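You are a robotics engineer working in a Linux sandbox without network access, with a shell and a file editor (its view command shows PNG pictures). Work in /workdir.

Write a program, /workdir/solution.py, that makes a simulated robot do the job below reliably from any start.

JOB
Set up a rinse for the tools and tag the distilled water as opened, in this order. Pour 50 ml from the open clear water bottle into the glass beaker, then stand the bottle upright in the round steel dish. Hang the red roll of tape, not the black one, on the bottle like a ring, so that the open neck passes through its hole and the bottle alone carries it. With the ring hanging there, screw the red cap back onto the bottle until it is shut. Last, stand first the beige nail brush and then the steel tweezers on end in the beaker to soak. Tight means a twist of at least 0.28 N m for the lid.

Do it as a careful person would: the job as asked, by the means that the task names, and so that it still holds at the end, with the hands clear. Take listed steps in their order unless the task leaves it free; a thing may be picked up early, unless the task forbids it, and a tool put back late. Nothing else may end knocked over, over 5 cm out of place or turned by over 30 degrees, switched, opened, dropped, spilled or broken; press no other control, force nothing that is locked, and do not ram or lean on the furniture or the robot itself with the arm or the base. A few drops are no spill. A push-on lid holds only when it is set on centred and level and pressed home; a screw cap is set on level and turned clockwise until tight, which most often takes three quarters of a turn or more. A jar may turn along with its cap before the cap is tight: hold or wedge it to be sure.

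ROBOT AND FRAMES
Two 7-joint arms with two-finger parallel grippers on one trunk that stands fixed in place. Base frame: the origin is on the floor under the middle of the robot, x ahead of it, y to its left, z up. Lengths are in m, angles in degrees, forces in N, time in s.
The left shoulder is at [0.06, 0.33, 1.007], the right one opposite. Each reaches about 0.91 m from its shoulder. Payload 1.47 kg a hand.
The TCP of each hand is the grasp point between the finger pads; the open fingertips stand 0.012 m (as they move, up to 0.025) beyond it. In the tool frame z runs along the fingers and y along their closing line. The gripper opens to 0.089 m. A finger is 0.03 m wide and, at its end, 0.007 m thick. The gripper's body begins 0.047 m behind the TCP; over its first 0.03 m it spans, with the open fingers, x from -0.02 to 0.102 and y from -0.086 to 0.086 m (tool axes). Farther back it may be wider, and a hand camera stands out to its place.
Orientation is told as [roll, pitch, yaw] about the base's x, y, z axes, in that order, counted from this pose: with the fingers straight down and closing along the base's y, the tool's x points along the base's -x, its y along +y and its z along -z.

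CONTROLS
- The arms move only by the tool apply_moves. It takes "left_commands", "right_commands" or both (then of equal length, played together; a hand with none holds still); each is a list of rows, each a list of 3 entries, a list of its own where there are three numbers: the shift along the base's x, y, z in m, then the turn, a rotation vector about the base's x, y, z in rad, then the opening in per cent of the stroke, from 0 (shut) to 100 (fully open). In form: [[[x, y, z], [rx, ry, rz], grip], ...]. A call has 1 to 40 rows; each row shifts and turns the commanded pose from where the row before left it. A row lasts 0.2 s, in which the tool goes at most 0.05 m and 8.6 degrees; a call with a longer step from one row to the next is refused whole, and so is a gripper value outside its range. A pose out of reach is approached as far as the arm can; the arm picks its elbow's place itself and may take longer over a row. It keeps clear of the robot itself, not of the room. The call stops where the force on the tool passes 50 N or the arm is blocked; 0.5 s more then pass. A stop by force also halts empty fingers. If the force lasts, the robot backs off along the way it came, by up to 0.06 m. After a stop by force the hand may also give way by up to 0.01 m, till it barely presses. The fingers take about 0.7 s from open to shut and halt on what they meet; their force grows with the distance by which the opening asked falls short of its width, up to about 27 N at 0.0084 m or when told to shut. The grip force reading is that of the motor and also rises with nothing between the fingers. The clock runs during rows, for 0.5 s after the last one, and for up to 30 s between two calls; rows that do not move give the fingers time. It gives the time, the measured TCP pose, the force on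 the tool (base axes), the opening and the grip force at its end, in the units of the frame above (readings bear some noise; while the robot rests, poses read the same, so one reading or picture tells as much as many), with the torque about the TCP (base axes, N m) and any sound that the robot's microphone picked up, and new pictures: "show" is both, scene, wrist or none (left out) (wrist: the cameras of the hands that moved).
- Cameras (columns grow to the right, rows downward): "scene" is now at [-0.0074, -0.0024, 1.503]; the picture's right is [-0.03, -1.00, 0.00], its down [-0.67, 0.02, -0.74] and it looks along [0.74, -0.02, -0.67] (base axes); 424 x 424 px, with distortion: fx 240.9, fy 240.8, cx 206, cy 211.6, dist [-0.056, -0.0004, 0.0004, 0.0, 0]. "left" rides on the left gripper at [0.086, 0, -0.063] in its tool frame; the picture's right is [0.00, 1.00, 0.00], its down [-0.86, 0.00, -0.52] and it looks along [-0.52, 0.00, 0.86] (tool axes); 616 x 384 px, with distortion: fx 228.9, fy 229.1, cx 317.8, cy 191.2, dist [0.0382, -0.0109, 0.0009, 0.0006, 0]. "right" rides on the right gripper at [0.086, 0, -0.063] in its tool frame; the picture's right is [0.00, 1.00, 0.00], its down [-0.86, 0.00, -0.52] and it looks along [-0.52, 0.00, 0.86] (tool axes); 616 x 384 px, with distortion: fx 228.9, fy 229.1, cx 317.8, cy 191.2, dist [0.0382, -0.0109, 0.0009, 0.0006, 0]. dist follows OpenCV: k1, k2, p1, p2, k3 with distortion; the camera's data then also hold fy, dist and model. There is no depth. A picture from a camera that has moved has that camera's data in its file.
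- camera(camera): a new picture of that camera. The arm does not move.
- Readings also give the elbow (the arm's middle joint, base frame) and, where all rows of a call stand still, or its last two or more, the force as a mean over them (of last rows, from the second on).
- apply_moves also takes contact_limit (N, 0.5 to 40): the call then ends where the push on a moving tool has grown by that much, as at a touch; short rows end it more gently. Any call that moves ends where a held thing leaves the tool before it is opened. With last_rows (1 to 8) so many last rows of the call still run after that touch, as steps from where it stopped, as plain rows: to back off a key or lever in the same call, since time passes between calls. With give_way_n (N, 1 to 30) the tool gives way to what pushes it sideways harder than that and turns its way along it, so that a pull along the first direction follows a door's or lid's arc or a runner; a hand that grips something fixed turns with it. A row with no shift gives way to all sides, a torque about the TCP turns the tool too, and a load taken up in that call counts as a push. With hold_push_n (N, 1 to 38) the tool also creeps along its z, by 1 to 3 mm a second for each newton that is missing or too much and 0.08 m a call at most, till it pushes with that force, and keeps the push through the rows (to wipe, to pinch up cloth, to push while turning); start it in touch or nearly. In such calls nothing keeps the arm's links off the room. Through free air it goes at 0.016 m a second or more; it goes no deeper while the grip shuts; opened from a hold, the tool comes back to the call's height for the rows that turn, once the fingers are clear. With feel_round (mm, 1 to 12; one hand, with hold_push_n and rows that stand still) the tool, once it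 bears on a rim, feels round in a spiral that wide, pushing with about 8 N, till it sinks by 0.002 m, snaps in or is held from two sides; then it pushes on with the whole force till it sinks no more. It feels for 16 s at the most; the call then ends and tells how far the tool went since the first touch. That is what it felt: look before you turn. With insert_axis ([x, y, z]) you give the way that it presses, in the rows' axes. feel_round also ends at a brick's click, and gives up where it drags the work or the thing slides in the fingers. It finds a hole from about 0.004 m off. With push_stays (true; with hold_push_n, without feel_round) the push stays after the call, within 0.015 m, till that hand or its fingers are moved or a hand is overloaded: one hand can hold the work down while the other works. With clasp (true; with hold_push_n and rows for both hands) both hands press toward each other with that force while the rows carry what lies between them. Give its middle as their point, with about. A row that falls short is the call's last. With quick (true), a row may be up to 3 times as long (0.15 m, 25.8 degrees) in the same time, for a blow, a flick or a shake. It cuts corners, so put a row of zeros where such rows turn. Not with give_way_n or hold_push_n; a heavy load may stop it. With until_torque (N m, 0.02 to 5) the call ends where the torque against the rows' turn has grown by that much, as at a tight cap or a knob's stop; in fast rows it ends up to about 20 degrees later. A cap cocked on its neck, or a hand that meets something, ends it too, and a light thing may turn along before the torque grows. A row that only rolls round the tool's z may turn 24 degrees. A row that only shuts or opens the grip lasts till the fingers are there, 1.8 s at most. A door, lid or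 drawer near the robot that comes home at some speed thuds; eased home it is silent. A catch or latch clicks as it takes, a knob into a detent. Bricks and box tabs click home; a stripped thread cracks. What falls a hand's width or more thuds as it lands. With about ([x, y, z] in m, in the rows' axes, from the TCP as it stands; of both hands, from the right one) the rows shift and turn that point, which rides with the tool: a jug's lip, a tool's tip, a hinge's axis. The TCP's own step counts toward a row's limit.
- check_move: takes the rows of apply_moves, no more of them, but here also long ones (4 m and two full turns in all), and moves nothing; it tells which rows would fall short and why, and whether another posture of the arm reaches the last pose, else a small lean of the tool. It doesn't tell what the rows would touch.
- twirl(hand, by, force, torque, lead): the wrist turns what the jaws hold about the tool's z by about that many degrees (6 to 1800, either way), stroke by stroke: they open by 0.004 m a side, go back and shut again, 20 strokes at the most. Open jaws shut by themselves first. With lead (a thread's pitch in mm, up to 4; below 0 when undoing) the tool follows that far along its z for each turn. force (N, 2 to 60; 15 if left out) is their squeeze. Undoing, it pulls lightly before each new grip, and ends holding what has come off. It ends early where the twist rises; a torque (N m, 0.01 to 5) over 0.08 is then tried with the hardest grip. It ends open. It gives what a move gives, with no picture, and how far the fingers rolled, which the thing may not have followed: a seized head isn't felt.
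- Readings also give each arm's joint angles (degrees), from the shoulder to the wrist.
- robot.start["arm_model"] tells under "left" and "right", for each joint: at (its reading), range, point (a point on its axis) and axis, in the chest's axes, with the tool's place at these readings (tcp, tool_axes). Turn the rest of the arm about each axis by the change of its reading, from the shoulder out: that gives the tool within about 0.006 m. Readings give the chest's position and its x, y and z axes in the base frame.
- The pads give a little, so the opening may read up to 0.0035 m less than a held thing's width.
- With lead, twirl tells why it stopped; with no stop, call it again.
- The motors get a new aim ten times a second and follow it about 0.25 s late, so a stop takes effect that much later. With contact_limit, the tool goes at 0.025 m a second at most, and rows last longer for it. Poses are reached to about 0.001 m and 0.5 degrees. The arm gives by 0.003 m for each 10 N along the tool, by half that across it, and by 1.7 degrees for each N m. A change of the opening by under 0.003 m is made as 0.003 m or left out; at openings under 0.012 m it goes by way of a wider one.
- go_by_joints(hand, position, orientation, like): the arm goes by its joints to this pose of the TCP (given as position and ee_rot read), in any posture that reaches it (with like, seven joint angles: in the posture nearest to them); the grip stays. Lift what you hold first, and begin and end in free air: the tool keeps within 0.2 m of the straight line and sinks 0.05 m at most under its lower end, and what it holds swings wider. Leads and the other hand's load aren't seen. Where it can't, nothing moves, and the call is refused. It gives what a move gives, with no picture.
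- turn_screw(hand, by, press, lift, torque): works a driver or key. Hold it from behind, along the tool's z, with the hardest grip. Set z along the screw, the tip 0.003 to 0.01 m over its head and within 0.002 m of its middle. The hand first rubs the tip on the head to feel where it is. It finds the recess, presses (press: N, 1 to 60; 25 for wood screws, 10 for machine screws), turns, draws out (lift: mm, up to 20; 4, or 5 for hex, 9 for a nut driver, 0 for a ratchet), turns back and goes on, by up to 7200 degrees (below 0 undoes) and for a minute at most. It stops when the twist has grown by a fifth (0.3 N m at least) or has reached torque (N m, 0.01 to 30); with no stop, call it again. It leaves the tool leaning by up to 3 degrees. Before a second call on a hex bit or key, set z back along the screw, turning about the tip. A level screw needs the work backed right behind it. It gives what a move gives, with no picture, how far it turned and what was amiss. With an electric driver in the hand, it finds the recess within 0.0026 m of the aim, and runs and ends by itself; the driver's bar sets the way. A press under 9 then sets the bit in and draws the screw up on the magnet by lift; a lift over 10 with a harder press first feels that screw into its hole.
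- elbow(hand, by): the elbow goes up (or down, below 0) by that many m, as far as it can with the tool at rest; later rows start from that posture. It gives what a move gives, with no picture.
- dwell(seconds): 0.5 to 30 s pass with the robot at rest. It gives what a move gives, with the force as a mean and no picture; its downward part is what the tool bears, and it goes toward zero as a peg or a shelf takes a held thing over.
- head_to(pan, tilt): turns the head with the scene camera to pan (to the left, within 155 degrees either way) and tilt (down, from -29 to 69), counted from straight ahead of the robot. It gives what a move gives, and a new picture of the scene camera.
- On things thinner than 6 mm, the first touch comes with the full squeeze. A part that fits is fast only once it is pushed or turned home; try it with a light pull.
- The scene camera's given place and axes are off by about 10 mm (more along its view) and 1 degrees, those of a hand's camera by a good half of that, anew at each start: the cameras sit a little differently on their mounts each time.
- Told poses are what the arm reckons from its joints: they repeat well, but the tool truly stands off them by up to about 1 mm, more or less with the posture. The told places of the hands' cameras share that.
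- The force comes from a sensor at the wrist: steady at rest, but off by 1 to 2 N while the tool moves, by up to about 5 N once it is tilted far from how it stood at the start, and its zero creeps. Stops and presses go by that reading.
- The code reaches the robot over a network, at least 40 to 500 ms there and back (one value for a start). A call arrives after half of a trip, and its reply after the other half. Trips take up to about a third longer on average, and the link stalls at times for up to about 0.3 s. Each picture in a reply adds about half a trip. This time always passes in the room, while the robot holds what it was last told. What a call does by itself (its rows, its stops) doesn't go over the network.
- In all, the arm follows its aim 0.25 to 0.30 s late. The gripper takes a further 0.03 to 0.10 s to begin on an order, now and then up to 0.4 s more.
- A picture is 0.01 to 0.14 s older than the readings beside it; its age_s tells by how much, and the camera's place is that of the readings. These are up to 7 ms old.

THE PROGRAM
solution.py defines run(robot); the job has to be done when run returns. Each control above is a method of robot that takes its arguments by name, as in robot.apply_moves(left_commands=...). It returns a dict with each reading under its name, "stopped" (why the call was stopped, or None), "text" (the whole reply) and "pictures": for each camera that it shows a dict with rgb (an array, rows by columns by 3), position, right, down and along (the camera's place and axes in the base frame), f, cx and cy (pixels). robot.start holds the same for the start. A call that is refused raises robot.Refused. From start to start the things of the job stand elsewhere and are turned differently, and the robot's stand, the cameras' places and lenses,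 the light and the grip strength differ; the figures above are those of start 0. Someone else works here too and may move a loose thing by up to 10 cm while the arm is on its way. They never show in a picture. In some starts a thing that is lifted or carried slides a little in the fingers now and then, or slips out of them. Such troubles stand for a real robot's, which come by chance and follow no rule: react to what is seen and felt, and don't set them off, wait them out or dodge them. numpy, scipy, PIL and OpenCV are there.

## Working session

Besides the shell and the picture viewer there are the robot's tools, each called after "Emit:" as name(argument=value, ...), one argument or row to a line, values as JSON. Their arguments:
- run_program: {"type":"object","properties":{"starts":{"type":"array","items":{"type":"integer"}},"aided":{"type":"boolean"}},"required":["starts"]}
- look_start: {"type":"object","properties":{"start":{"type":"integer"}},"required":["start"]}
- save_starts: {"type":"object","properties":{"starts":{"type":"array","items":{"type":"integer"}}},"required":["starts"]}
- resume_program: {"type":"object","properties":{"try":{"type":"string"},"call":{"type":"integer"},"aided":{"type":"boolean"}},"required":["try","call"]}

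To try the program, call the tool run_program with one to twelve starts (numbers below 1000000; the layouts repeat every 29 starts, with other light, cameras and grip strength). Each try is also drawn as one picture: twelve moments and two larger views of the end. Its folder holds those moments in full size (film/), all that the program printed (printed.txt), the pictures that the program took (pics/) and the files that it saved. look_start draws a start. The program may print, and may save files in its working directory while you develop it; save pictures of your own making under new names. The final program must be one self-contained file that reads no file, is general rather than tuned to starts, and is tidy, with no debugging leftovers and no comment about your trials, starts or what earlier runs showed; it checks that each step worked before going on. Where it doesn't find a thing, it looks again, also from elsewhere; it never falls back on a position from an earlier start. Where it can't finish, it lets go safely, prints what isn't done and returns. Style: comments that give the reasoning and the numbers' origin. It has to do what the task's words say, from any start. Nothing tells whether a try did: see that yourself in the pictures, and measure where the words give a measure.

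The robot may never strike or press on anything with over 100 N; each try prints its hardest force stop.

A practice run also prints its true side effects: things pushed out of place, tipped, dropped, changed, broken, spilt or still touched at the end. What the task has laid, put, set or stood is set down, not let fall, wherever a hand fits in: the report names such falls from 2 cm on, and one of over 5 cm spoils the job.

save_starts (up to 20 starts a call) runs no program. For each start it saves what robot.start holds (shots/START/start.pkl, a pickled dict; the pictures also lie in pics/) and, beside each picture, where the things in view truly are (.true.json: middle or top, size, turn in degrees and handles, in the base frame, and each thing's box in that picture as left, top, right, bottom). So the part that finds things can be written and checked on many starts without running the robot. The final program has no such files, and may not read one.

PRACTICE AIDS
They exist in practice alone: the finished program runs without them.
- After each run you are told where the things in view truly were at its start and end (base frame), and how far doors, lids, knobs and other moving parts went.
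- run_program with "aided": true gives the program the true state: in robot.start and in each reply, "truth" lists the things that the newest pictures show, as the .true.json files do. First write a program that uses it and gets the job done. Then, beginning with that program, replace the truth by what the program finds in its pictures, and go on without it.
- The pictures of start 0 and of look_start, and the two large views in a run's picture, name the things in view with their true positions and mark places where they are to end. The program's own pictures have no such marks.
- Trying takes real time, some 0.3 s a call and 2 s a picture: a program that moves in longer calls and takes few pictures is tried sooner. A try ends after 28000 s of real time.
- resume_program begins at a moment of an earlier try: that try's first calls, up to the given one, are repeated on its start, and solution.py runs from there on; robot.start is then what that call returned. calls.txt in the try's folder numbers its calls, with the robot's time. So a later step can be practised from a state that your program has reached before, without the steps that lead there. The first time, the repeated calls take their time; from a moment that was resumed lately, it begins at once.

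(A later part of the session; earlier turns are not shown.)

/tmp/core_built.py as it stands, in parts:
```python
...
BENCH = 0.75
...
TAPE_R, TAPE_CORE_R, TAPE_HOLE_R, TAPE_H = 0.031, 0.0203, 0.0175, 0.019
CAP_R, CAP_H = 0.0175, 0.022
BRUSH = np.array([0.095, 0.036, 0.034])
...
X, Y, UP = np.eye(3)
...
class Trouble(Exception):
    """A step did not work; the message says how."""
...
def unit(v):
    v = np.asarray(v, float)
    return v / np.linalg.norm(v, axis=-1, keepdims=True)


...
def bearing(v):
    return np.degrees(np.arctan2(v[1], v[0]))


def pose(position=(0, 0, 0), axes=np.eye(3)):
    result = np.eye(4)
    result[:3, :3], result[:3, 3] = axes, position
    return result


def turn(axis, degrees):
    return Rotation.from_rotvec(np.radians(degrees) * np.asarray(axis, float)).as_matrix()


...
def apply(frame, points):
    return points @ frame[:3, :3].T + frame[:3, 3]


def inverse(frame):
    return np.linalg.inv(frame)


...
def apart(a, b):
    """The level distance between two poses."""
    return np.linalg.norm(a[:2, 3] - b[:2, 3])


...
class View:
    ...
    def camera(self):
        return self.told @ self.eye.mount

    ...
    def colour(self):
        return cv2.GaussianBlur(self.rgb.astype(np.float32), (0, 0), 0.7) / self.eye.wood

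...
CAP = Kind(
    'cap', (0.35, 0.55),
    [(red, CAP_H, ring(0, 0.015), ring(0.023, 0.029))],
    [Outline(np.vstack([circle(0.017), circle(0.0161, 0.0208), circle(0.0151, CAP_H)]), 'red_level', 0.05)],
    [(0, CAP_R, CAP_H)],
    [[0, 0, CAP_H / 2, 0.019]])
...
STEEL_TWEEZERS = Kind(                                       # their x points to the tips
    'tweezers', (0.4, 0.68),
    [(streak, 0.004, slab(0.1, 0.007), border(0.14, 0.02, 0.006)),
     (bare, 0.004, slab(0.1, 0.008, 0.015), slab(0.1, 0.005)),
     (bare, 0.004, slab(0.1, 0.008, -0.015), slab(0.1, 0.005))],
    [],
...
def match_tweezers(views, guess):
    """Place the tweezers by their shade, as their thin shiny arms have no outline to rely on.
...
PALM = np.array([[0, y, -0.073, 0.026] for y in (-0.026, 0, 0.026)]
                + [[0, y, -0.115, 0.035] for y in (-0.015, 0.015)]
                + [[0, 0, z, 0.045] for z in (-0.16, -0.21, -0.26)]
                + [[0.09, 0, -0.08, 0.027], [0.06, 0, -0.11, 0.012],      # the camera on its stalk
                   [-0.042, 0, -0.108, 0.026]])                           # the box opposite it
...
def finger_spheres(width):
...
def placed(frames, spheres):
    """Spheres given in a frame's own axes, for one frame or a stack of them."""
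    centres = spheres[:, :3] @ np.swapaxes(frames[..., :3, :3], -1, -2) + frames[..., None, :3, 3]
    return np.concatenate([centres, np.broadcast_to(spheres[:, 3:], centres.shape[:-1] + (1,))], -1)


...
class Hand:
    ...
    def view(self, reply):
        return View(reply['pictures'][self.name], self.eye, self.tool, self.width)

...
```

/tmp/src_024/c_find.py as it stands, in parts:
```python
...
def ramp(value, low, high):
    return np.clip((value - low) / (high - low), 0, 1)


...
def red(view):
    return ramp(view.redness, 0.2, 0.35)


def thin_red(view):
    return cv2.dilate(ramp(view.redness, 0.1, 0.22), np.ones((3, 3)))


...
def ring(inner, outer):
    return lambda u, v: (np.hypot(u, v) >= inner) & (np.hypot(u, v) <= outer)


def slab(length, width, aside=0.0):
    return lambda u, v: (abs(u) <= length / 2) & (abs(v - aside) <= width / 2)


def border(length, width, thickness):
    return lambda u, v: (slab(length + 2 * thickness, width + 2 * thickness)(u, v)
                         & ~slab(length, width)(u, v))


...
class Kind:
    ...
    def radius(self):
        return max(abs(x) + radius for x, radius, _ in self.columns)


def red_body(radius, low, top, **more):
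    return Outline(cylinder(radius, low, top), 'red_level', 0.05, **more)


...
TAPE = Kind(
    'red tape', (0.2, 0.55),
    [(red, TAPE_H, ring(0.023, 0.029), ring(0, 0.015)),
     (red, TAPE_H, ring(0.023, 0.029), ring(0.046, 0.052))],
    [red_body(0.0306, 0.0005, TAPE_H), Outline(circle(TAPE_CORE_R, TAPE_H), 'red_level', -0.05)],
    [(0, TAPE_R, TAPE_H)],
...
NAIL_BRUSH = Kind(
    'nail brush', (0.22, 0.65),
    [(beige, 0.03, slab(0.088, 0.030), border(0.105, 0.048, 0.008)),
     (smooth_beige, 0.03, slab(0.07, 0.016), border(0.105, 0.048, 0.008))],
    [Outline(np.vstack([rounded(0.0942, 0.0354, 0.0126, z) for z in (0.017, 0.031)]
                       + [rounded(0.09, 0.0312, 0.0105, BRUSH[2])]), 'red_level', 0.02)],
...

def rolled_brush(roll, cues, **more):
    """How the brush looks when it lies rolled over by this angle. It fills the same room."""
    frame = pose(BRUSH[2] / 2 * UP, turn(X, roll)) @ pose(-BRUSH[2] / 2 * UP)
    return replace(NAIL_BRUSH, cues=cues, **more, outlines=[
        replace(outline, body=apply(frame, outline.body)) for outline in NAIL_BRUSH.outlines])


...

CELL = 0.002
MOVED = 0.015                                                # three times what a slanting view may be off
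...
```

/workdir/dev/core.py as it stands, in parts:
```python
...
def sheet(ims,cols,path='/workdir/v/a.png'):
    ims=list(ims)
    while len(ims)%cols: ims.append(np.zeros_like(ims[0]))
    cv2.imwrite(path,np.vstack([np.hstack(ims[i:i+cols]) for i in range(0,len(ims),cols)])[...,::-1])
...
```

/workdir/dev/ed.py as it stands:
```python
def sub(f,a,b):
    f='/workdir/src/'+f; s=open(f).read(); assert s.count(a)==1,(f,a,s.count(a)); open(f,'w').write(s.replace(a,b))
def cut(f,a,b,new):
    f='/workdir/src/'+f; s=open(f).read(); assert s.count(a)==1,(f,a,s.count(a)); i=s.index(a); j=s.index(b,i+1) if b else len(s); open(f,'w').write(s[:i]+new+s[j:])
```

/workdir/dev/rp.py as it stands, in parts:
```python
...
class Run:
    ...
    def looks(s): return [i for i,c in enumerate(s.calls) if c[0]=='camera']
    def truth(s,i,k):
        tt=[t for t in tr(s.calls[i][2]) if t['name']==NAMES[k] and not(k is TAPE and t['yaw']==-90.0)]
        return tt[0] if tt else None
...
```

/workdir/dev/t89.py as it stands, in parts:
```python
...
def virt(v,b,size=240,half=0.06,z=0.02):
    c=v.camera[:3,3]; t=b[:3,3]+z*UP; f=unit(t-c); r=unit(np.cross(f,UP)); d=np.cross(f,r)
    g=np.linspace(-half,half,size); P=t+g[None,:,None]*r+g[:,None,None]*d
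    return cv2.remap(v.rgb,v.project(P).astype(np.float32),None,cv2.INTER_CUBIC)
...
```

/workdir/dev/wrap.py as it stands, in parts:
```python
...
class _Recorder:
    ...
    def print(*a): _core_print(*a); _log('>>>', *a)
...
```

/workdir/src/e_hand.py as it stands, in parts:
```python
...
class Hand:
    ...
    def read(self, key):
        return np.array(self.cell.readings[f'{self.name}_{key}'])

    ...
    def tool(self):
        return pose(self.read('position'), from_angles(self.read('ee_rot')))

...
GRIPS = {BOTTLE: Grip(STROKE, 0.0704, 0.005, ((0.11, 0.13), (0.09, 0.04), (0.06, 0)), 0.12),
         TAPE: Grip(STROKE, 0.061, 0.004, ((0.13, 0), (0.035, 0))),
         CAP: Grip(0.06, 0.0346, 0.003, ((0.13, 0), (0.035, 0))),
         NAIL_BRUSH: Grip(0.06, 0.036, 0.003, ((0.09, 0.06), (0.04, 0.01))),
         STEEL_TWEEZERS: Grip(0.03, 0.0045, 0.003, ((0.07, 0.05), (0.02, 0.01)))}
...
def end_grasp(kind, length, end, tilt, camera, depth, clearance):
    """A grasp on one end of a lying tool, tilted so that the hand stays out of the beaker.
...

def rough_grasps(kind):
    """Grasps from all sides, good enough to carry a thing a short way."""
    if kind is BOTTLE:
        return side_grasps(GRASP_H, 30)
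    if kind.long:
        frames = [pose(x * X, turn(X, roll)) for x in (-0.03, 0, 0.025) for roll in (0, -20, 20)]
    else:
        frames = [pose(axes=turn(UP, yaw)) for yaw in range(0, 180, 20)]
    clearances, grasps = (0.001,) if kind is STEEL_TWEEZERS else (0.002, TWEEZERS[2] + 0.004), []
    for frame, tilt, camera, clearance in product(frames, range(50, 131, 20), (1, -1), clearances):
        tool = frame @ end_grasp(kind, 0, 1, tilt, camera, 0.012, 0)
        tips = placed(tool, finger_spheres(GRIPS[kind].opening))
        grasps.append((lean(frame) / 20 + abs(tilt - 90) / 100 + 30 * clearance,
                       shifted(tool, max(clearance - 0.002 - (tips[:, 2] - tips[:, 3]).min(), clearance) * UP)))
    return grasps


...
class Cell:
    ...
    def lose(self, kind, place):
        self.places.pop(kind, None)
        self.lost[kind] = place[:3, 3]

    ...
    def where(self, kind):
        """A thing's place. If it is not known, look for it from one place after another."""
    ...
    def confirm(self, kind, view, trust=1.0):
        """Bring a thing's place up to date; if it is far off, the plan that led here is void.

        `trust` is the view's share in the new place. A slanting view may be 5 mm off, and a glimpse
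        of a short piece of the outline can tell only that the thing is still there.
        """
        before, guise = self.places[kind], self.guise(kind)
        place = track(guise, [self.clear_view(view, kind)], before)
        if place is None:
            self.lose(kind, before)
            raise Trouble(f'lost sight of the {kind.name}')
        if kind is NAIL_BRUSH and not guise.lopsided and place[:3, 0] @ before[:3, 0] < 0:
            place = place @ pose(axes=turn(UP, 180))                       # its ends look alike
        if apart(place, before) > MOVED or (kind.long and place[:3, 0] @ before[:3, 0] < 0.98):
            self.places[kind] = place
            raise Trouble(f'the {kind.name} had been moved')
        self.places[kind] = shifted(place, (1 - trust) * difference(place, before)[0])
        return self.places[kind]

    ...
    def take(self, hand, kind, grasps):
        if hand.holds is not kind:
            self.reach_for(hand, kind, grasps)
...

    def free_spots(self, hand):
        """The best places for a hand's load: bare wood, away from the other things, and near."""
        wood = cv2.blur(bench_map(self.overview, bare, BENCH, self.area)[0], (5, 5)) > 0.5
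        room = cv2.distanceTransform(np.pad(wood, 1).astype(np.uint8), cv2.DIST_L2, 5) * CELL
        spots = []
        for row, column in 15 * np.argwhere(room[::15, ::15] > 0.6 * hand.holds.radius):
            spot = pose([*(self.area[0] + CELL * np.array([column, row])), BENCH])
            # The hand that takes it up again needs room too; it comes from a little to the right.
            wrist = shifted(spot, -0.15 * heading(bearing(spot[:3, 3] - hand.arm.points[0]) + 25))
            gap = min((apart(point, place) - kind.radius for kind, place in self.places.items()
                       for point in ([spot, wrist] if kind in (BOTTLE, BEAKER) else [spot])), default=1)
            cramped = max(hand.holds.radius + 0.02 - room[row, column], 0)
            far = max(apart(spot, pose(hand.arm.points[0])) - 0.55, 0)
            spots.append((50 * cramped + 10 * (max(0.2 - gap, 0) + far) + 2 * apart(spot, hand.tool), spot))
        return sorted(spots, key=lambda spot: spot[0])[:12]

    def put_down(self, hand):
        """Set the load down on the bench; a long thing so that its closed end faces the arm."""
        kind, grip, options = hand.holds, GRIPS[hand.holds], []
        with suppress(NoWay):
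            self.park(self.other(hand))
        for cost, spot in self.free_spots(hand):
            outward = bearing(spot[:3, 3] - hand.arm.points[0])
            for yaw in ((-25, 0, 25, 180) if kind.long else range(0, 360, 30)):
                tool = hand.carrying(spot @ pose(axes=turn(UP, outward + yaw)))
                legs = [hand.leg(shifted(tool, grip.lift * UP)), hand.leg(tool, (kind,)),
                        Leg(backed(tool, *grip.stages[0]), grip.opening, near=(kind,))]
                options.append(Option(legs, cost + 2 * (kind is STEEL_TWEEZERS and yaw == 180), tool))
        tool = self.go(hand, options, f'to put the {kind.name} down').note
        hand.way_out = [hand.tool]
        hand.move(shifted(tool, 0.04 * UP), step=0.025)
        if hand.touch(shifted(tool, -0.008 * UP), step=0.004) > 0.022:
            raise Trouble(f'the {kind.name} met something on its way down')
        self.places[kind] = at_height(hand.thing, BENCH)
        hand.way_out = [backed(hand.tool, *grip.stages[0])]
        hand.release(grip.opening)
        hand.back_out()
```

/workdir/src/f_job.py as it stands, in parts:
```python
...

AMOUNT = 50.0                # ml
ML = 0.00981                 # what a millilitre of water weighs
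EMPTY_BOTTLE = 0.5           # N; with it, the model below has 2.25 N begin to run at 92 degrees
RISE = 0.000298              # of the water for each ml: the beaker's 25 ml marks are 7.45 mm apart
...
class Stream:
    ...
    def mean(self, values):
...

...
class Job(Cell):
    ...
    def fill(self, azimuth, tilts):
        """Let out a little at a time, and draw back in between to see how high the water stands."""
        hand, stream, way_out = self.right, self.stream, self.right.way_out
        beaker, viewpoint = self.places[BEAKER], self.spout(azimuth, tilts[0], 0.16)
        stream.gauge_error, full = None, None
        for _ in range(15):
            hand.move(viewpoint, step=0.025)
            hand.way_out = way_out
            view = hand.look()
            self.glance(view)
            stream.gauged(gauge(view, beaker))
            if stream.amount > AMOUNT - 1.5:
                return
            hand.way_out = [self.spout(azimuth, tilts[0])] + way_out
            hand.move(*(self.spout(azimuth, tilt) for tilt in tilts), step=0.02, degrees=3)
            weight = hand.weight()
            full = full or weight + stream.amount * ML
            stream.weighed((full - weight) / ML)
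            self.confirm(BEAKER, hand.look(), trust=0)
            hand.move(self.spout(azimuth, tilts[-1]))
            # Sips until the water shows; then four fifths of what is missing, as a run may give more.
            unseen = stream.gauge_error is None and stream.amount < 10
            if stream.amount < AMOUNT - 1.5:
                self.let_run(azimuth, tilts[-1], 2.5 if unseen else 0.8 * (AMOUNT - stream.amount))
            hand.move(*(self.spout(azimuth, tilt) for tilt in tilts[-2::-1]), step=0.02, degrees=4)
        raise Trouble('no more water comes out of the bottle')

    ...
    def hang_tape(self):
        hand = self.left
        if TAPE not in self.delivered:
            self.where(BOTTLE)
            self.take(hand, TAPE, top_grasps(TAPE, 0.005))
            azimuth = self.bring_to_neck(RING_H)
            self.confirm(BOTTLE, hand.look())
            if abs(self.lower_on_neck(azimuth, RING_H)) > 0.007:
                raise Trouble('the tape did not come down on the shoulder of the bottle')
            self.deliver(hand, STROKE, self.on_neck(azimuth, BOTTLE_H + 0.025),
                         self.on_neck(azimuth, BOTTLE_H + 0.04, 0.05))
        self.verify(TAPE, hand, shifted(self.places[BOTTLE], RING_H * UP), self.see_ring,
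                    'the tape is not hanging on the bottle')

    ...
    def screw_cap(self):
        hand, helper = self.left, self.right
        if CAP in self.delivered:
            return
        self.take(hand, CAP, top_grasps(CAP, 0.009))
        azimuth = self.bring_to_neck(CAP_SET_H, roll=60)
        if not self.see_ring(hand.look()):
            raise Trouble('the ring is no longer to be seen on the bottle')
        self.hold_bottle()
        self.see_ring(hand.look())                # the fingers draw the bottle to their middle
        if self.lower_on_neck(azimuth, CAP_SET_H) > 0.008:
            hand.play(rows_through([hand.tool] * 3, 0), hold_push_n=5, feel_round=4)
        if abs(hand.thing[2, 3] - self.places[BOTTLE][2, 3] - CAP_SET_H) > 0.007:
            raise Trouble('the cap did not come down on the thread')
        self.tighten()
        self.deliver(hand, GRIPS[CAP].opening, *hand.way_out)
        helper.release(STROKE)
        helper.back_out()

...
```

View /workdir/v/a.png

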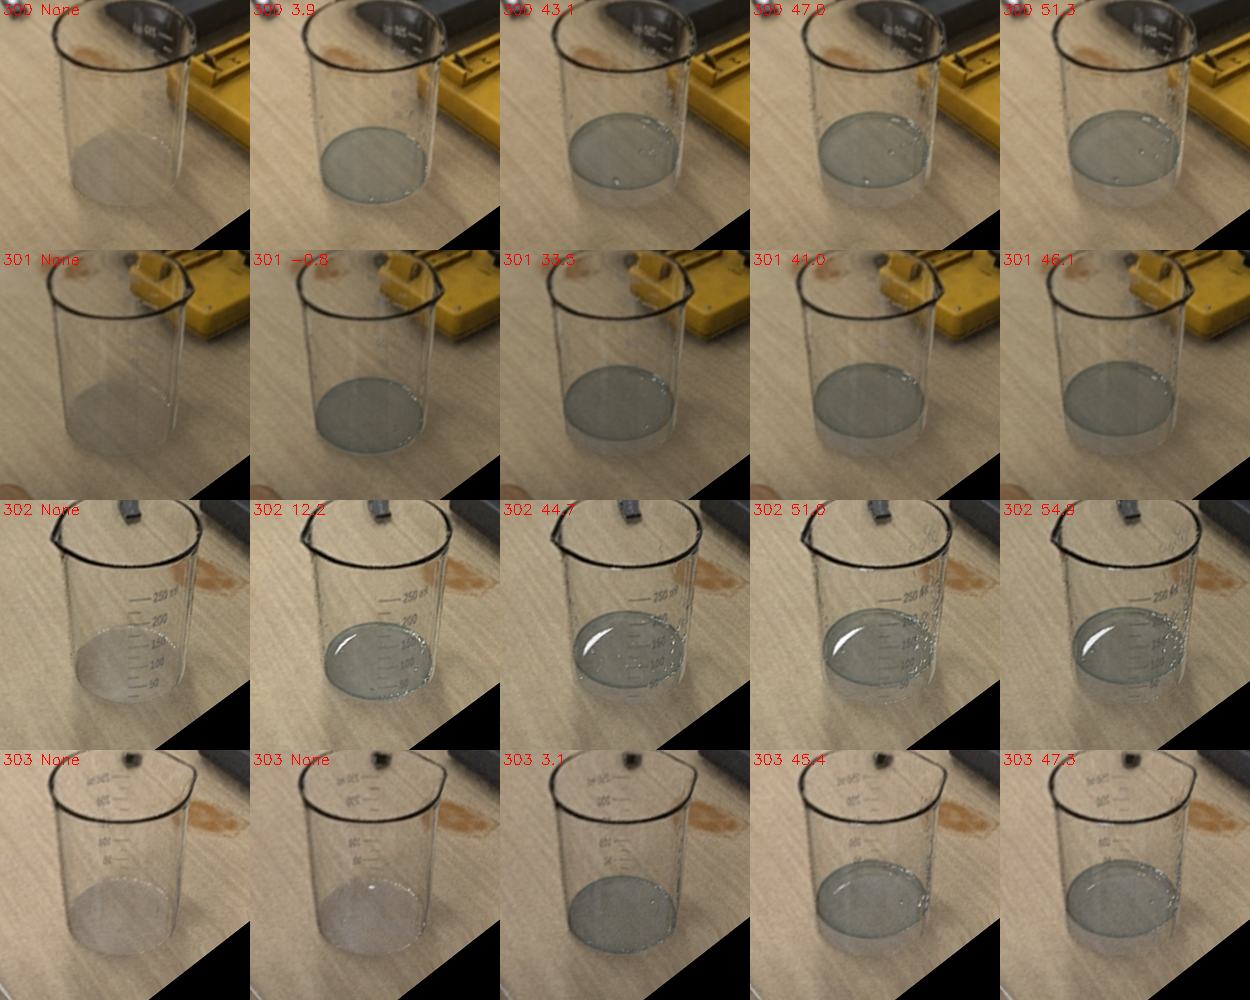

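```bash
cd /workdir && grep -h -B1 -A0 'slipped out' runs/012_start204/log.txt runs/013_start207/log.txt runs/013_start210/log.txt runs/021_start258/log.txt runs/021_start260/log.txt | grep -v '^--' | cut -c1-210; cat dev/e_drop.py; cat dev/t77.py | head -20; cat src/b_camera.py | sed -n 1,140p
```

```text
299 539.2 persist/soak_brush/soak/take/lift/back_out/move r (522.9,-413.2,888.8) x^60.2 w0.0 F[-0.5,0.0,-0.2] q[23,-6,-34,146,39,15,-62] STOP stopped in row 6 (right hand): the held thing left the tool; the com
>>> stand the nail brush in the beaker: the nail brush slipped out of the fingers
239 353.3 persist/soak_brush/soak/go/move r (526.5,-60.5,941.1) x^16.2 w0.0 F[0.2,0.3,-1.5] q[22,8,-10,139,116,64,-136] STOP stopped in row 20 (right hand): the held thing left the tool; the commanded pose is n
>>> stand the nail brush in the beaker: the nail brush slipped out of the fingers
149 302.3 persist/soak_brush/soak/go/move r (539.1,-158.4,941.5) x^80.6 w0.0 F[0.1,-1.6,1.7] q[39,-6,-20,140,3,15,-79] STOP stopped in row 10 (right hand): the held thing left the tool; the commanded pose is no
>>> stand the nail brush in the beaker: the nail brush slipped out of the fingers
244 318.3 persist/screw_cap/bring_to_neck/go/move l (628.7,55.4,838.0) x^90.1 w0.0 F[-0.2,-0.3,0.0] q[60,51,-50,81,40,67,-35] STOP stopped in row 7 (left hand): the held thing left the tool; the commanded pose 
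>>> screw the cap on: the cap slipped out of the fingers
20 39.9 persist/pour/take_bottle/lift/back_out/move r (674.2,-20.9,992.4) x^0.0 w28.1 F[-0.2,0.2,-1.9] q[28,38,-25,97,113,86,-130] STOP stopped in row 5 (right hand): the held thing left the tool; the commanded
>>> pour 50 ml into the beaker: the bottle slipped out of the fingers

# ---- experiment: drop things on purpose and picture how they land
def _experiment(rec):
    job = Job(rec); job.survey(); rng = np.random.default_rng(int(abs(rec.start['left_joint angles'][0]) * 1000 + job.places[BOTTLE][0, 3] * 1e5))
    def pictures(hand, kind, spot):
        for dist, steep in (((0.34, 0.42), 1), ((0.2, 0.26), 10), ((0.2, 0.28), -3)):
            try: job.watch(hand, spot, dist, steep)
            except Trouble as t: print('watch', t); continue
            c, yaw, tilt, n = rec.truth[kind.name]
            if n == rec.n: spot = np.r_[c[:2], BENCH]
        print(kind.name, 'landed', c, yaw, tilt, n == rec.n)
        return c, yaw, tilt
    def drop(hand, kind, height, most):
        spot = max(job.free_spots(hand), key=lambda s: min(s[1][0, 3] - job.area[0, 0], 0.16) - 0.05 * s[0])[1]
        options = []
        for _ in range(30):
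            axes = turn(UP, rng.uniform(-40, 40)) @ hand.thing[:3, :3] @ turn(Y, rng.uniform(-most, most)) @ turn(X, rng.uniform(-most, most) * 0.7)
            options.append(Option([hand.leg(hand.carrying(pose(spot[:3, 3] + height * UP, axes)))], rng.uniform(0, 2)))
        job.go(hand, options, 'to drop')
        print(kind.name, 'dropped from', hand.thing[:3, 3].round(3), 'lean', round(lean(hand.thing)))
        hand.release(STROKE); job.lose(kind, spot)
        return pictures(hand, kind, spot[:3, 3])
    R, L = job.right, job.left
    steps = [(R, NAIL_BRUSH, [(0, end_grasp(NAIL_BRUSH, 0, 1, t, 1, 0.015, 0.003)) for t in (70, 90, 110)] + [(0, end_grasp(NAIL_BRUSH, 0, -1, t, 1, 0.015, 0.003)) for t in (70, 90, 110)], 0.13, 80, 3),
             (R, STEEL_TWEEZERS, [(0, end_grasp(STEEL_TWEEZERS, TWEEZERS[0], -1, t, c, 0.021, 0.0005)) for t in (90, 70) for c in (1, -1)], 0.14, 80, 1),
             (L, TAPE, top_grasps(TAPE, 0.005), 0.15, 5, 1), (L, CAP, top_grasps(CAP, 0.009), 0.15, 5, 1)]
    for hand, kind, grasps, height, most, times in steps:
        try:
            job.take(hand, kind, grasps)
            for n in range(times):
                c, yaw, tilt = drop(hand, kind, height, most)
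                if n + 1 == times or abs(c[2] - 0.767) > 0.004: break
                place = pose([*c[:2], BENCH], turn(UP, yaw))
                g = job.go(hand, [Option([Leg(backed(place @ g, 0.08), 0.07), Leg(place @ g, 0.07)], 0, g) for _, g in grasps], 'again').note
                hand.touch(place @ g, force=4, step=0.005); hand.move(opening=0); print('width', hand.width)
                hand.holds, hand.grasp = kind, inverse(hand.tool) @ place
                hand.move(shifted(hand.tool, 0.1 * UP))
        except Trouble as t:
            print(kind.name, t)
            try: job.recover(True)
            except Trouble: pass
_core_run = _experiment
from rp import *
ims=[]
def patch(v,p):
    u,w=np.meshgrid(np.arange(-80,80,.5),np.arange(-25,25,.5)); P=apply(p,np.stack([u,w,0*u+3],-1)/1000)
    return cv2.remap(v.rgb,v.project(P).astype(np.float32),None,cv2.INTER_CUBIC)
for d in sys.argv[1:]:
    R=Run(d); n=0
    for i in R.looks():
        if not R.calls[i][2].get('truth'): continue
        t=R.truth(i,STEEL_TWEEZERS)
        if t and t['centre'][2]<.76 and n<8:
            v=R.view(i); p=pose([*t['centre'][:2],BENCH],turn(UP,t['yaw']))
            if sample(v.clear,v.project(p[:3,3][None])[None])[0,0]<.9: continue
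            sc=candidates(STEEL_TWEEZERS,[v],p[:2,3]+[[-.02],[.02]],count=1)[0][0]; pl,su=match_tweezers([v],p); im=patch(v,p); n+=1
            cv2.putText(im,f'{d[-3:]} {i} t{t["tilt"]} d{np.linalg.norm(v.camera[:3,3]-p[:3,3]):.2f} c{sc:.2f} s{su:.2f}',(2,12),0,.4,(255,0,0)); ims.append(im)
sheet(ims,4)

# ------------------------------------------------------------------------------------- cameras

class Eye:
    """What is learnt about one hand camera: how it really sits, and how it shows the bench."""

    def __init__(self):
        self.mount = np.eye(4)
        self.wood = np.ones(3, np.float32)


class View:
    """One undistorted picture of a hand camera, with the tool's pose when it was taken."""

    def __init__(self, picture, eye, tool, width):
        self.eye, self.tool, self.width = eye, tool, width
        self.lens = np.array([[picture['f'], 0, picture['cx']],
                              [0, picture['fy'], picture['cy']], [0, 0, 1.0]])
        self.told = pose(picture['position'],
                         np.column_stack([picture[k] for k in ('right', 'down', 'along')]))
        self.size = picture['rgb'].shape[1::-1]
        maps = cv2.initUndistortRectifyMap(self.lens, np.array(picture['dist'], float), None,
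                                           self.lens, self.size, cv2.CV_32FC1)
        self.rgb = cv2.remap(picture['rgb'], *maps, cv2.INTER_CUBIC, None, cv2.BORDER_REPLICATE)
        self.covered = cv2.remap(np.ones(self.size[::-1], np.float32), *maps, cv2.INTER_LINEAR)

    @property
    def camera(self):
        return self.told @ self.eye.mount

    def project(self, points, camera=None):
        p = apply(inverse(self.camera if camera is None else camera), points) @ self.lens.T
        return p[..., :2] / np.maximum(p[..., 2:], 1e-3)

    def rays(self, pixels):
        """Directions in the camera's own axes."""
        return np.c_[pixels, np.ones(len(pixels))] @ np.linalg.inv(self.lens).T

    def without(self, bodies):
        """This view, less what the bodies cover. Each is the hull of spheres (x, y, z, radius)."""
        ball = np.vstack([np.roll(circle(1.08, count=12), k, 1) for k in range(3)])
        other = copy.copy(self)
        other.clear = self.clear.copy()
        for spheres in bodies:
            points = (spheres[:, None, :3] + (spheres[:, None, 3:] + 0.003) * ball).reshape(-1, 3)
            points = points[apply(inverse(self.camera), points)[:, 2] > 0.01]
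            if len(points):
                cv2.fillConvexPoly(other.clear, cv2.convexHull(self.project(points).astype(np.int32)), 0)
        return other

    @cached_property
    def clear(self):
        """1 where the picture shows the room, 0 on the hand's own fingers."""
        mask = self.covered.copy()
        tip, inner = tip_reach(self.width), self.width / 2
        plate = [[x, y, z] for x in (-0.016, 0.016) for y in (inner - 0.001, inner + 0.014)
                 for z in (tip - 0.002, tip - 0.05)]
        link = [[x, y, z] for x in (-0.012, 0.016)
                for y, z in ((inner - 0.004, tip - 0.045), (inner + 0.016, tip - 0.04),
                             (0.06 + 0.6 * inner, tip - 0.075), (inner - 0.004, tip - 0.07))]
        for part in (plate, link):
            for side in (1, -1):
                pixels = self.project(apply(self.tool, np.array(part) * [1, side, 1]))
                cv2.fillConvexPoly(mask, cv2.convexHull(pixels.astype(np.int32)), 0)
        return mask

    # Colours are divided by that of the bench, which cancels the camera's cast: bare wood then
    # has equal channels in light and in shadow.
    @cached_property
    def colour(self):
        return cv2.GaussianBlur(self.rgb.astype(np.float32), (0, 0), 0.7) / self.eye.wood

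    @cached_property
    def grey(self):
        return self.colour.mean(2)

    @cached_property
    def redness(self):
        r, g = self.colour[..., 0], self.colour[..., 1]
        return (r - g) / (r + g + 0.1)

    @cached_property
    def yellowness(self):
        g, b = self.colour[..., 1], self.colour[..., 2]
        return (g - b) / (g + b + 0.1)

    @cached_property
    def red_level(self):
        """Unlike the ratio above this is linear, so a blurred edge stays in its place."""
        return self.colour[..., 0] - self.colour[..., 1]

    @cached_property
    def warm_level(self):
        return self.colour[..., 0] - self.colour[..., 2]

    @cached_property
    def shade(self):
        """Lower than the wood's both where steel is dark and where it glints, white as it is."""
        return self.colour[..., 0] + self.warm_level

    @cached_property
    def thin_dark(self):
        """By what share a line of up to 9 px is darker than its surroundings."""
        around = cv2.morphologyEx(self.grey, cv2.MORPH_CLOSE,
                                  cv2.getStructuringElement(cv2.MORPH_ELLIPSE, (9, 9)))
        return (around - self.grey) / (around + 0.05)


def sample(image, pixels):
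    pixels = pixels.astype(np.float32).reshape(len(pixels), -1, 2)
    return cv2.remap(image, pixels, None, cv2.INTER_LINEAR)


def edge_offsets(image, pixels, normals, reach, scale=None):
    """How far along each normal the image falls most steeply (in px), and by how much."""
    steps = np.arange(-reach - 1.5, reach + 1.6, 0.5)
    profile = sample(image, pixels[:, None] + steps[:, None] * normals[:, None])
    fall = profile[:, :-4] - profile[:, 4:]
    return peak_offsets(fall, steps[2:-2], reach)


def line_offsets(image, pixels, normals, reach, scale):
    """How far along each normal a dark line of 2 mm lies (in px), and by what share it is darker."""
    steps = np.arange(-reach - 0.5, reach + 0.6, 0.5)
    half = 0.001 * scale[:, None]

    def profile(aside):
        return sample(image, pixels[:, None] + (steps + aside)[..., None] * normals[:, None])

    middle = (profile(-0.6 * half) + profile(0 * half) + profile(0.6 * half)) / 3
    beside = np.array([profile(side * (1.3 * half + 2.5)) for side in (1, -1)])
    darker = (beside.min(0) + beside.mean(0) - 2 * middle) / (beside.sum(0) + 0.1)
    # The lens spreads a line over some 3 px, so a thinner one looks paler than it is.
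    return peak_offsets(darker * np.clip(1.5 / half, 1, 2.5), steps, reach)


def peak_offsets(response, steps, reach):
    """The best local peak of each row, nearer ones preferred, to a fraction of a step."""
    before, middle, after = response[:, :-2], response[:, 1:-1], response[:, 2:]
    peaks = np.where((middle >= before) & (middle > after), middle, 0)
```

```bash
cd /workdir && grep -h -E '^(cap|tweezers|red tape)' runs/017_*/printed.txt | cut -c1-120; cd dev; cat > t111.py <<'E'
from t89 import *
out=[]
for d in sys.argv[1:]:
    R=Run(d); L=R.looks()
    for k,idx,half in ((CAP,L[-3:],.04),(STEEL_TWEEZERS,None,.075)):
        if idx is None:
            idx=[i for i in L if R.calls[i][1]['camera']=='right'][-3:]
        for i in idx:
            t=R.truth(i,k)
            if not t or t['centre'][2]<.5: out.append(np.zeros((200,200,3),np.uint8)); continue
            im=virt(R.view(i),pose(t['centre']),200,half,0); cv2.putText(im,f'{d[-3:]} {i} t{t["tilt"]} z{t["centre"][2]}',(2,14),0,.45,(255,255,0)); out.append(im)
sheet(out,6)
E
python3 t111.py 017_start215 017_start217 017_start218 017_start219
```

```text
tweezers dropped from [ 0.681 -0.353  0.89 ] lean 49
tweezers landed [ 0.725 -0.353  0.754] 147.0 0 True
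red tape dropped from [0.74  0.546 0.9  ] lean 3
red tape landed [0.748 0.576 0.759] 2.0 0 True
cap dropped from [0.71  0.545 0.9  ] lean 4
cap landed [0.75  0.577 0.777] 32.0 143 True
tweezers dropped from [ 0.678 -0.142  0.889] lean 25
tweezers landed [ 0.676 -0.149  0.754] -20.0 0 True
red tape dropped from [0.738 0.548 0.9  ] lean 5
red tape landed [0.735 0.539 0.781] -17.0 90 True
cap the left hand has no free way to drop
tweezers dropped from [ 0.679 -0.412  0.89 ] lean 25
tweezers landed [ 0.637 -0.295  0.754] 21.0 0 True
red tape the red tape had been moved
cap the left hand has no free way to drop
tweezers dropped from [ 0.68  -0.132  0.891] lean 44
tweezers landed [ 0.653 -0.082  0.754] -14.0 90 True
red tape dropped from [0.71  0.557 0.899] lean 5
red tape landed [0.715 0.552 0.759] 33.0 0 True
cap dropped from [0.71  0.497 0.899] lean 2
cap landed [0.689 0.491 0.761] -87.0 0 True
```

View /workdir/v/a.png

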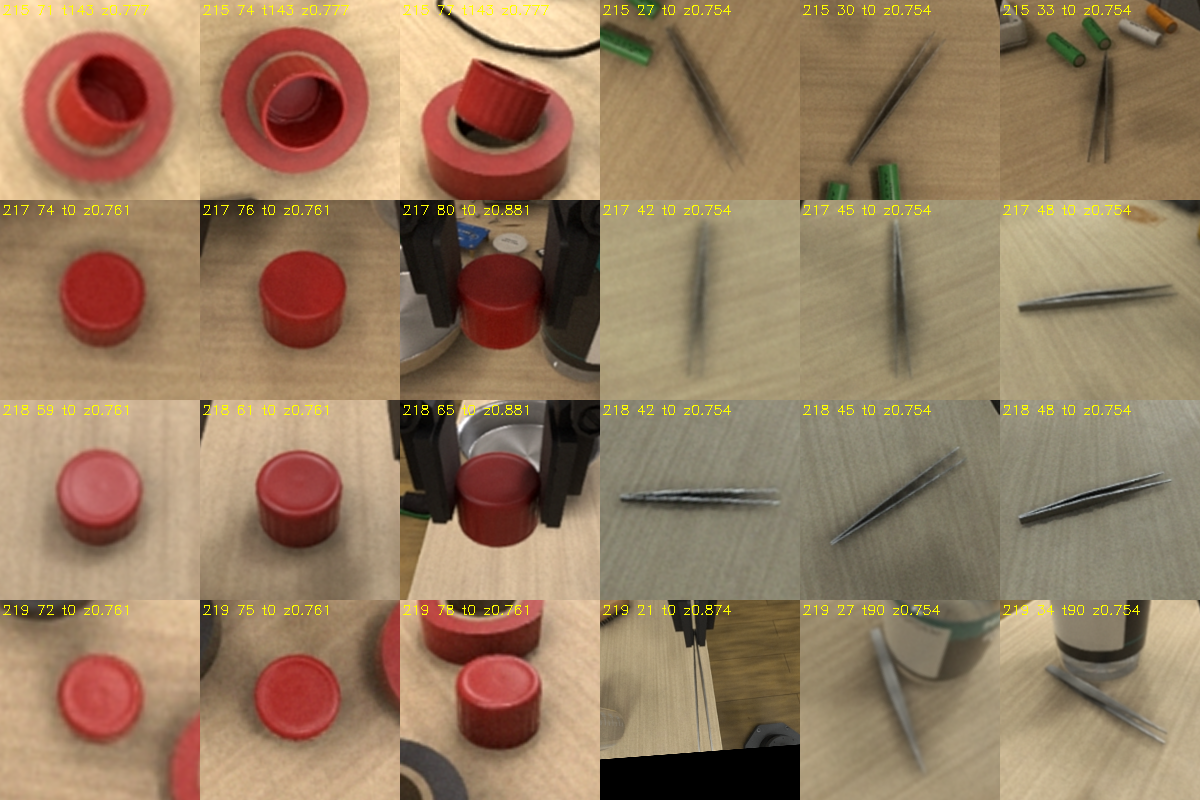

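```bash
cd /workdir/dev && python3 t77.py 017_start219 017_start218; python3 - <<'E'
from rp import *
R=Run('017_start219')
for i in R.looks():
    t=R.truth(i,STEEL_TWEEZERS)
    if t and t['tilt']==90 and t['centre'][2]<.76:
        v=R.view(i); p=pose([*t['centre'][:2],BENCH],turn(UP,t['yaw'])); pl,su=match_tweezers([v],p)
        print(i,R.calls[i][1],t['centre'],t['size'],np.linalg.norm(v.camera[:3,3]-p[:3,3]).round(2),round(su,2),(inverse(p)@pl)[:2,3]*1000,bearing((inverse(p)@pl)[:3,0]))
E
```

```text
27 {'camera': 'right'} [0.653, -0.082, 0.754] [0.12, 0.011, 0.009] 0.35 0.25 [-3. -2.] 179.0
34 {'camera': 'right'} [0.653, -0.082, 0.754] [0.12, 0.011, 0.009] 0.2 0.02 [25.  0.] 2.0
39 {'camera': 'left'} [0.653, -0.082, 0.754] [0.12, 0.011, 0.009] 0.6 0.0 [-25. -20.] -170.0
41 {'camera': 'left'} [0.653, -0.082, 0.754] [0.12, 0.011, 0.009] 0.57 0.0 [-25. -20.] -170.0
45 {'camera': 'left'} [0.653, -0.082, 0.754] [0.12, 0.011, 0.009] 0.59 0.0 [-25. -20.] -170.0
51 {'camera': 'left'} [0.653, -0.082, 0.754] [0.12, 0.011, 0.009] 0.73 0.0 [-25. -20.] -170.0
54 {'camera': 'left'} [0.653, -0.082, 0.754] [0.12, 0.011, 0.009] 0.66 0.0 [-25. -20.] -170.0
57 {'camera': 'left'} [0.653, -0.082, 0.754] [0.12, 0.011, 0.009] 0.53 0.0 [-25. -20.] -170.0
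60 {'camera': 'left'} [0.653, -0.082, 0.754] [0.12, 0.011, 0.009] 0.29 0.0 [ 2. 20.] -170.0
62 {'camera': 'left'} [0.653, -0.082, 0.754] [0.12, 0.011, 0.009] 0.22 0.0 [-25. -20.] -170.0
66 {'camera': 'left'} [0.653, -0.082, 0.754] [0.12, 0.011, 0.009] 0.28 0.0 [18. 20.] -170.0
72 {'camera': 'left'} [0.653, -0.082, 0.754] [0.12, 0.011, 0.009] 0.68 0.0 [-25. -20.] -170.0
75 {'camera': 'left'} [0.653, -0.082, 0.754] [0.12, 0.011, 0.009] 0.6 0.0 [-25. -20.] -170.0
78 {'camera': 'left'} [0.653, -0.082, 0.754] [0.12, 0.011, 0.009] 0.47 0.0 [-25. -20.] -170.0
```

View /workdir/v/a.png

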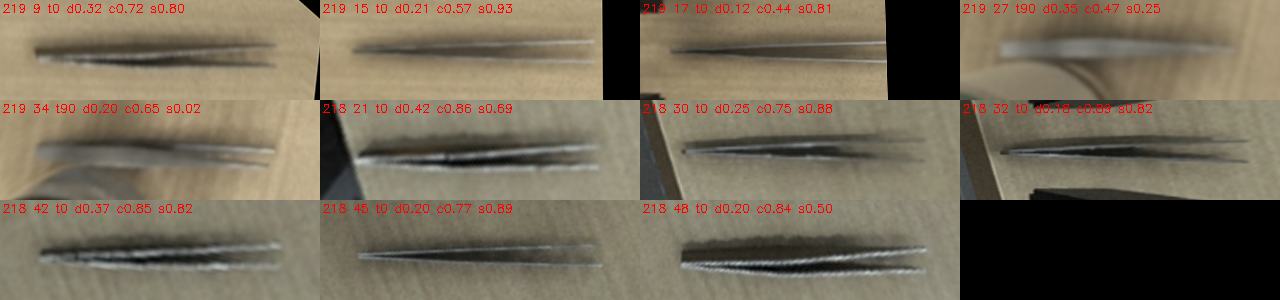

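```bash
cd /workdir && rm -rf /tmp/src_025 && cp -r src /tmp/src_025 && cd dev && cat ed.py && cat > /tmp/e1.py <<'E'
from ed import *
# guises
cut('c_find.py','def rolled_brush(roll','CELL = 0.002','''def turned_over(kind, axes, height, cues, **more):
    """How a thing looks when it lies turned about its middle, with that at this height."""
    frame = pose(height * UP, axes) @ pose(-kind.columns[0][2] / 2 * UP)
    return replace(kind, cues=cues, outlines=[replace(kind.outlines[0], body=apply(frame, kind.body))], **more)


# After a fall the brush may lie on its back, or on its side: leaning on its bristles, or square.
# Either way it fills the same room and can be taken as it is. The round things have to be set up.
BRUSH_ON_BACK = turned_over(NAIL_BRUSH, turn(X, 180), BRUSH[2] / 2,
                            [(beige, 0.014, slab(0.088, 0.030), border(0.105, 0.048, 0.008)),
                             (bristly, 0.025, slab(0.07, 0.016), border(0.125, 0.07, 0.008))])
BRUSH_ON_SIDE = [turned_over(NAIL_BRUSH, turn(X, roll), BRUSH[2] / 2,
                             [(beige, 0.03, slab(0.086, 0.014, -0.006), border(0.105, 0.056, 0.008)),
                              (bristly, 0.022, slab(0.074, 0.012, 0.012), slab(0.08, 0.01, -0.007))],
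                             lopsided=True) for roll in (77, 90)]
TAPE_ON_EDGE = turned_over(TAPE, turn(Y, 90), TAPE_R,
                           [(red, TAPE_R, slab(0.016, 0.056), border(0.04, 0.08, 0.008))], long=True)
CAP_ON_SIDE = turned_over(CAP, turn(Y, 90), 0.0165,
                          [(red, CAP_R, slab(0.02, 0.03), border(0.034, 0.046, 0.006))], long=True)
CAP_ON_HEAD = turned_over(CAP, turn(Y, 180), CAP_H / 2,
                          CAP.cues + [(dark_red, CAP_H, ring(0, 0.013), ring(0.023, 0.029))], least=(0.25, 0.55))
GUISES = {NAIL_BRUSH: (NAIL_BRUSH, BRUSH_ON_BACK, *BRUSH_ON_SIDE),
          TAPE: (TAPE, TAPE_ON_EDGE), CAP: (CAP, CAP_ON_SIDE, CAP_ON_HEAD)}

''')
sub('c_find.py','''def thin_red(view):''','''def dark_red(view):
    """The inside of the cap."""
    level = view.colour[..., 0]
    return red(view) * ramp(-level / (cv2.dilate(level, np.ones((15, 15))) + 0.05), -0.7, -0.55)


def thin_red(view):''')
sub('c_find.py','''        return max(abs(x) + radius for x, radius, _ in self.columns)
''','''        return max(abs(x) + radius for x, radius, _ in self.columns)

    @property
    def body(self):
        return self.outlines[0].body
''')
sub('e_hand.py','''def rough_grasps(kind):''','''def tipping_grasps(kind, guise):
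    """Grasps from which the hand can swing 80 degrees over a round thing, and tip it away from itself.

    Over the bench it can lean by 55 degrees with its camera above it, and by 25 with the camera below.
    The fingertips end 3 mm short of the side that is going to be down.
    """
    reach, _, top = guise.body.max(0)
    return [(0, pose(axes=turn(UP, yaw))
             @ end_grasp(kind, 0, -1, tilt, camera, reach - 0.003, max(top / 2 - 0.02, 0.003)))
            for yaw in range(0, 360, 180 if guise.long else 30) for tilt, camera in ((35, 1), (65, -1))]


def rough_grasps(kind):''')
sub('e_hand.py','''        if kind is NAIL_BRUSH and not guise.lopsided and place[:3, 0] @ before[:3, 0] < 0:
            place = place @ pose(axes=turn(UP, 180))                       # its ends look alike
        if apart(place, before) > MOVED or (kind.long and place[:3, 0] @ before[:3, 0] < 0.98):''','''        if guise.long and guise.outlines and not guise.lopsided and place[:3, 0] @ before[:3, 0] < 0:
            place = place @ pose(axes=turn(UP, 180))                       # its ends look alike
        if apart(place, before) > MOVED or (guise.long and place[:3, 0] @ before[:3, 0] < 0.98):''')
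sub('e_hand.py','''    def free_spots(self, hand):''','''    def set_upright(self, hand, kind):
        """A round thing that has toppled is tipped over until it stands.

        On its side the cap does not show which end is which. If it comes to lie on its head, two
        more turns the same way set it up.
        """
        onward = np.zeros(3)
        for _ in range(5):
            if hand.holds is not kind:
                self.where(kind)
            if self.guise(kind) is kind:
                return
            onward = self.tip(hand, kind, onward * self.guise(kind).long)
        raise Trouble(f'the {kind.name} could not be set upright')

    def tip(self, hand, kind, onward):
        """Set a thing down again on its next side, not tipping it against `onward`. Returns which way."""
        guise = self.guise(kind)
        if hand.holds is not kind:
            self.take(hand, kind, [(cost, grasp) for cost, grasp in tipping_grasps(kind, guise)
                                   if (self.places[kind] @ grasp)[:3, 2] @ onward >= 0])
        tipped = turn(unit(np.cross(UP, inverse(hand.grasp)[:3, 2])), 80)      # gravity does the rest
        body = guise.body @ tipped.T
        self.put_down(hand, pose([*-body[:, :2].mean(0), -body[:, 2].min()], tipped))
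        self.lose(kind, self.places[kind])
        return -hand.tool[:3, 2] * [1, 1, 0]

    def free_spots(self, hand):''')
sub('e_hand.py','''    def put_down(self, hand):''','''    def put_down(self, hand, lying=np.eye(4)):''')
sub('e_hand.py','''spot @ pose(axes=turn(UP, outward + yaw)))''','''spot @ pose(axes=turn(UP, outward + yaw)) @ lying)''')
sub('f_job.py','''            self.take(hand, TAPE,''','''            self.set_upright(hand, TAPE)
            self.take(hand, TAPE,''')
sub('f_job.py','''        self.take(hand, CAP,''','''        self.set_upright(hand, CAP)
        self.take(hand, CAP,''')
sub('f_job.py','''AMOUNT = 50.0                # ml
''','''AMOUNT = 50.0                # ml
ENOUGH = AMOUNT - 2          # as the shortest run lets out about 4 ml
''')
s=open('/workdir/src/f_job.py').read().replace('AMOUNT - 1.5','ENOUGH'); open('/workdir/src/f_job.py','w').write(s)
E
PYTHONPATH=. python3 /tmp/e1.py; python3 - <<'E'
from core import *
for kind,guise in ((CAP,CAP),(CAP,CAP_ON_SIDE),(CAP,CAP_ON_HEAD),(TAPE,TAPE_ON_EDGE),(TAPE,TAPE)):
    for c,g in tipping_grasps(kind,guise)[:2]:
        tipped=turn(unit(np.cross(UP,g[:3,2])),80); body=guise.body@tipped.T; L=pose([*-body[:,:2].mean(0),-body[:,2].min()],tipped)
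        o=[]
        for T in (g,L@g):
            P=placed(T,PALM); F=placed(T,finger_spheres(GRIPS[kind].width)); F2=placed(T,finger_spheres(GRIPS[kind].opening))
            o.append(f'tcp {T[2,3]*1000:.0f} z {T[:3,2].round(2)} palm {1000*(P[:,2]-P[:,3]).min():.0f} fingers {1000*(F[:,2]-F[:,3]).min():.1f} {1000*(F2[:,2]-F2[:,3]).min():.1f}')
        print(kind.name,guise.body.max(0)*1000,*o,sep=' | ')
E
```

```text
def sub(f,a,b):
    f='/workdir/src/'+f; s=open(f).read(); assert s.count(a)==1,(f,a,s.count(a)); open(f,'w').write(s.replace(a,b))
def cut(f,a,b,new):
    f='/workdir/src/'+f; s=open(f).read(); assert s.count(a)==1,(f,a,s.count(a)); i=s.index(a); j=s.index(b,i+1) if b else len(s); open(f,'w').write(s[:i]+new+s[j:])
cap | [17. 17. 22.] | tcp 29 z [ 0.82  0.   -0.57] palm 31 fingers 4.6 6.5 | tcp 36 z [-0.42  0.   -0.91] palm 43 fingers 9.1 12.1
cap | [17. 17. 22.] | tcp 31 z [ 0.42  0.   -0.91] palm 39 fingers 4.3 7.4 | tcp 32 z [-0.82  0.   -0.57] palm 33 fingers 7.2 9.2
cap | [11.  17.  33.5] | tcp 29 z [ 0.82  0.   -0.57] palm 31 fingers 4.6 6.5 | tcp 36 z [-0.42  0.   -0.91] palm 43 fingers 8.8 11.9
cap | [11.  17.  33.5] | tcp 31 z [ 0.42  0.   -0.91] palm 39 fingers 4.3 7.4 | tcp 32 z [-0.82  0.   -0.57] palm 33 fingers 7.0 8.9
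cap | [17. 17. 22.] | tcp 29 z [ 0.82  0.   -0.57] palm 31 fingers 4.6 6.5 | tcp 35 z [-0.42  0.   -0.91] palm 42 fingers 8.0 11.0
cap | [17. 17. 22.] | tcp 31 z [ 0.42  0.   -0.91] palm 39 fingers 4.3 7.4 | tcp 31 z [-0.82  0.   -0.57] palm 32 fingers 6.2 8.1
red tape | [ 9.5 30.6 61.6] | tcp 35 z [ 0.82  0.   -0.57] palm 36 fingers 12.4 17.3 | tcp 34 z [-0.42  0.   -0.91] palm 42 fingers 10.3 18.2
red tape | [ 9.5 30.6 61.6] | tcp 36 z [ 0.42  0.   -0.91] palm 43 fingers 12.1 19.9 | tcp 31 z [-0.82  0.   -0.57] palm 33 fingers 8.5 13.5
red tape | [30.6 30.6 19. ] | tcp 27 z [ 0.82  0.   -0.57] palm 29 fingers 4.6 9.5 | tcp 33 z [-0.42  0.   -0.91] palm 40 fingers 9.0 16.8
red tape | [30.6 30.6 19. ] | tcp 28 z [ 0.42  0.   -0.91] palm 36 fingers 4.3 12.1 | tcp 30 z [-0.82  0.   -0.57] palm 31 fingers 7.2 12.1
```

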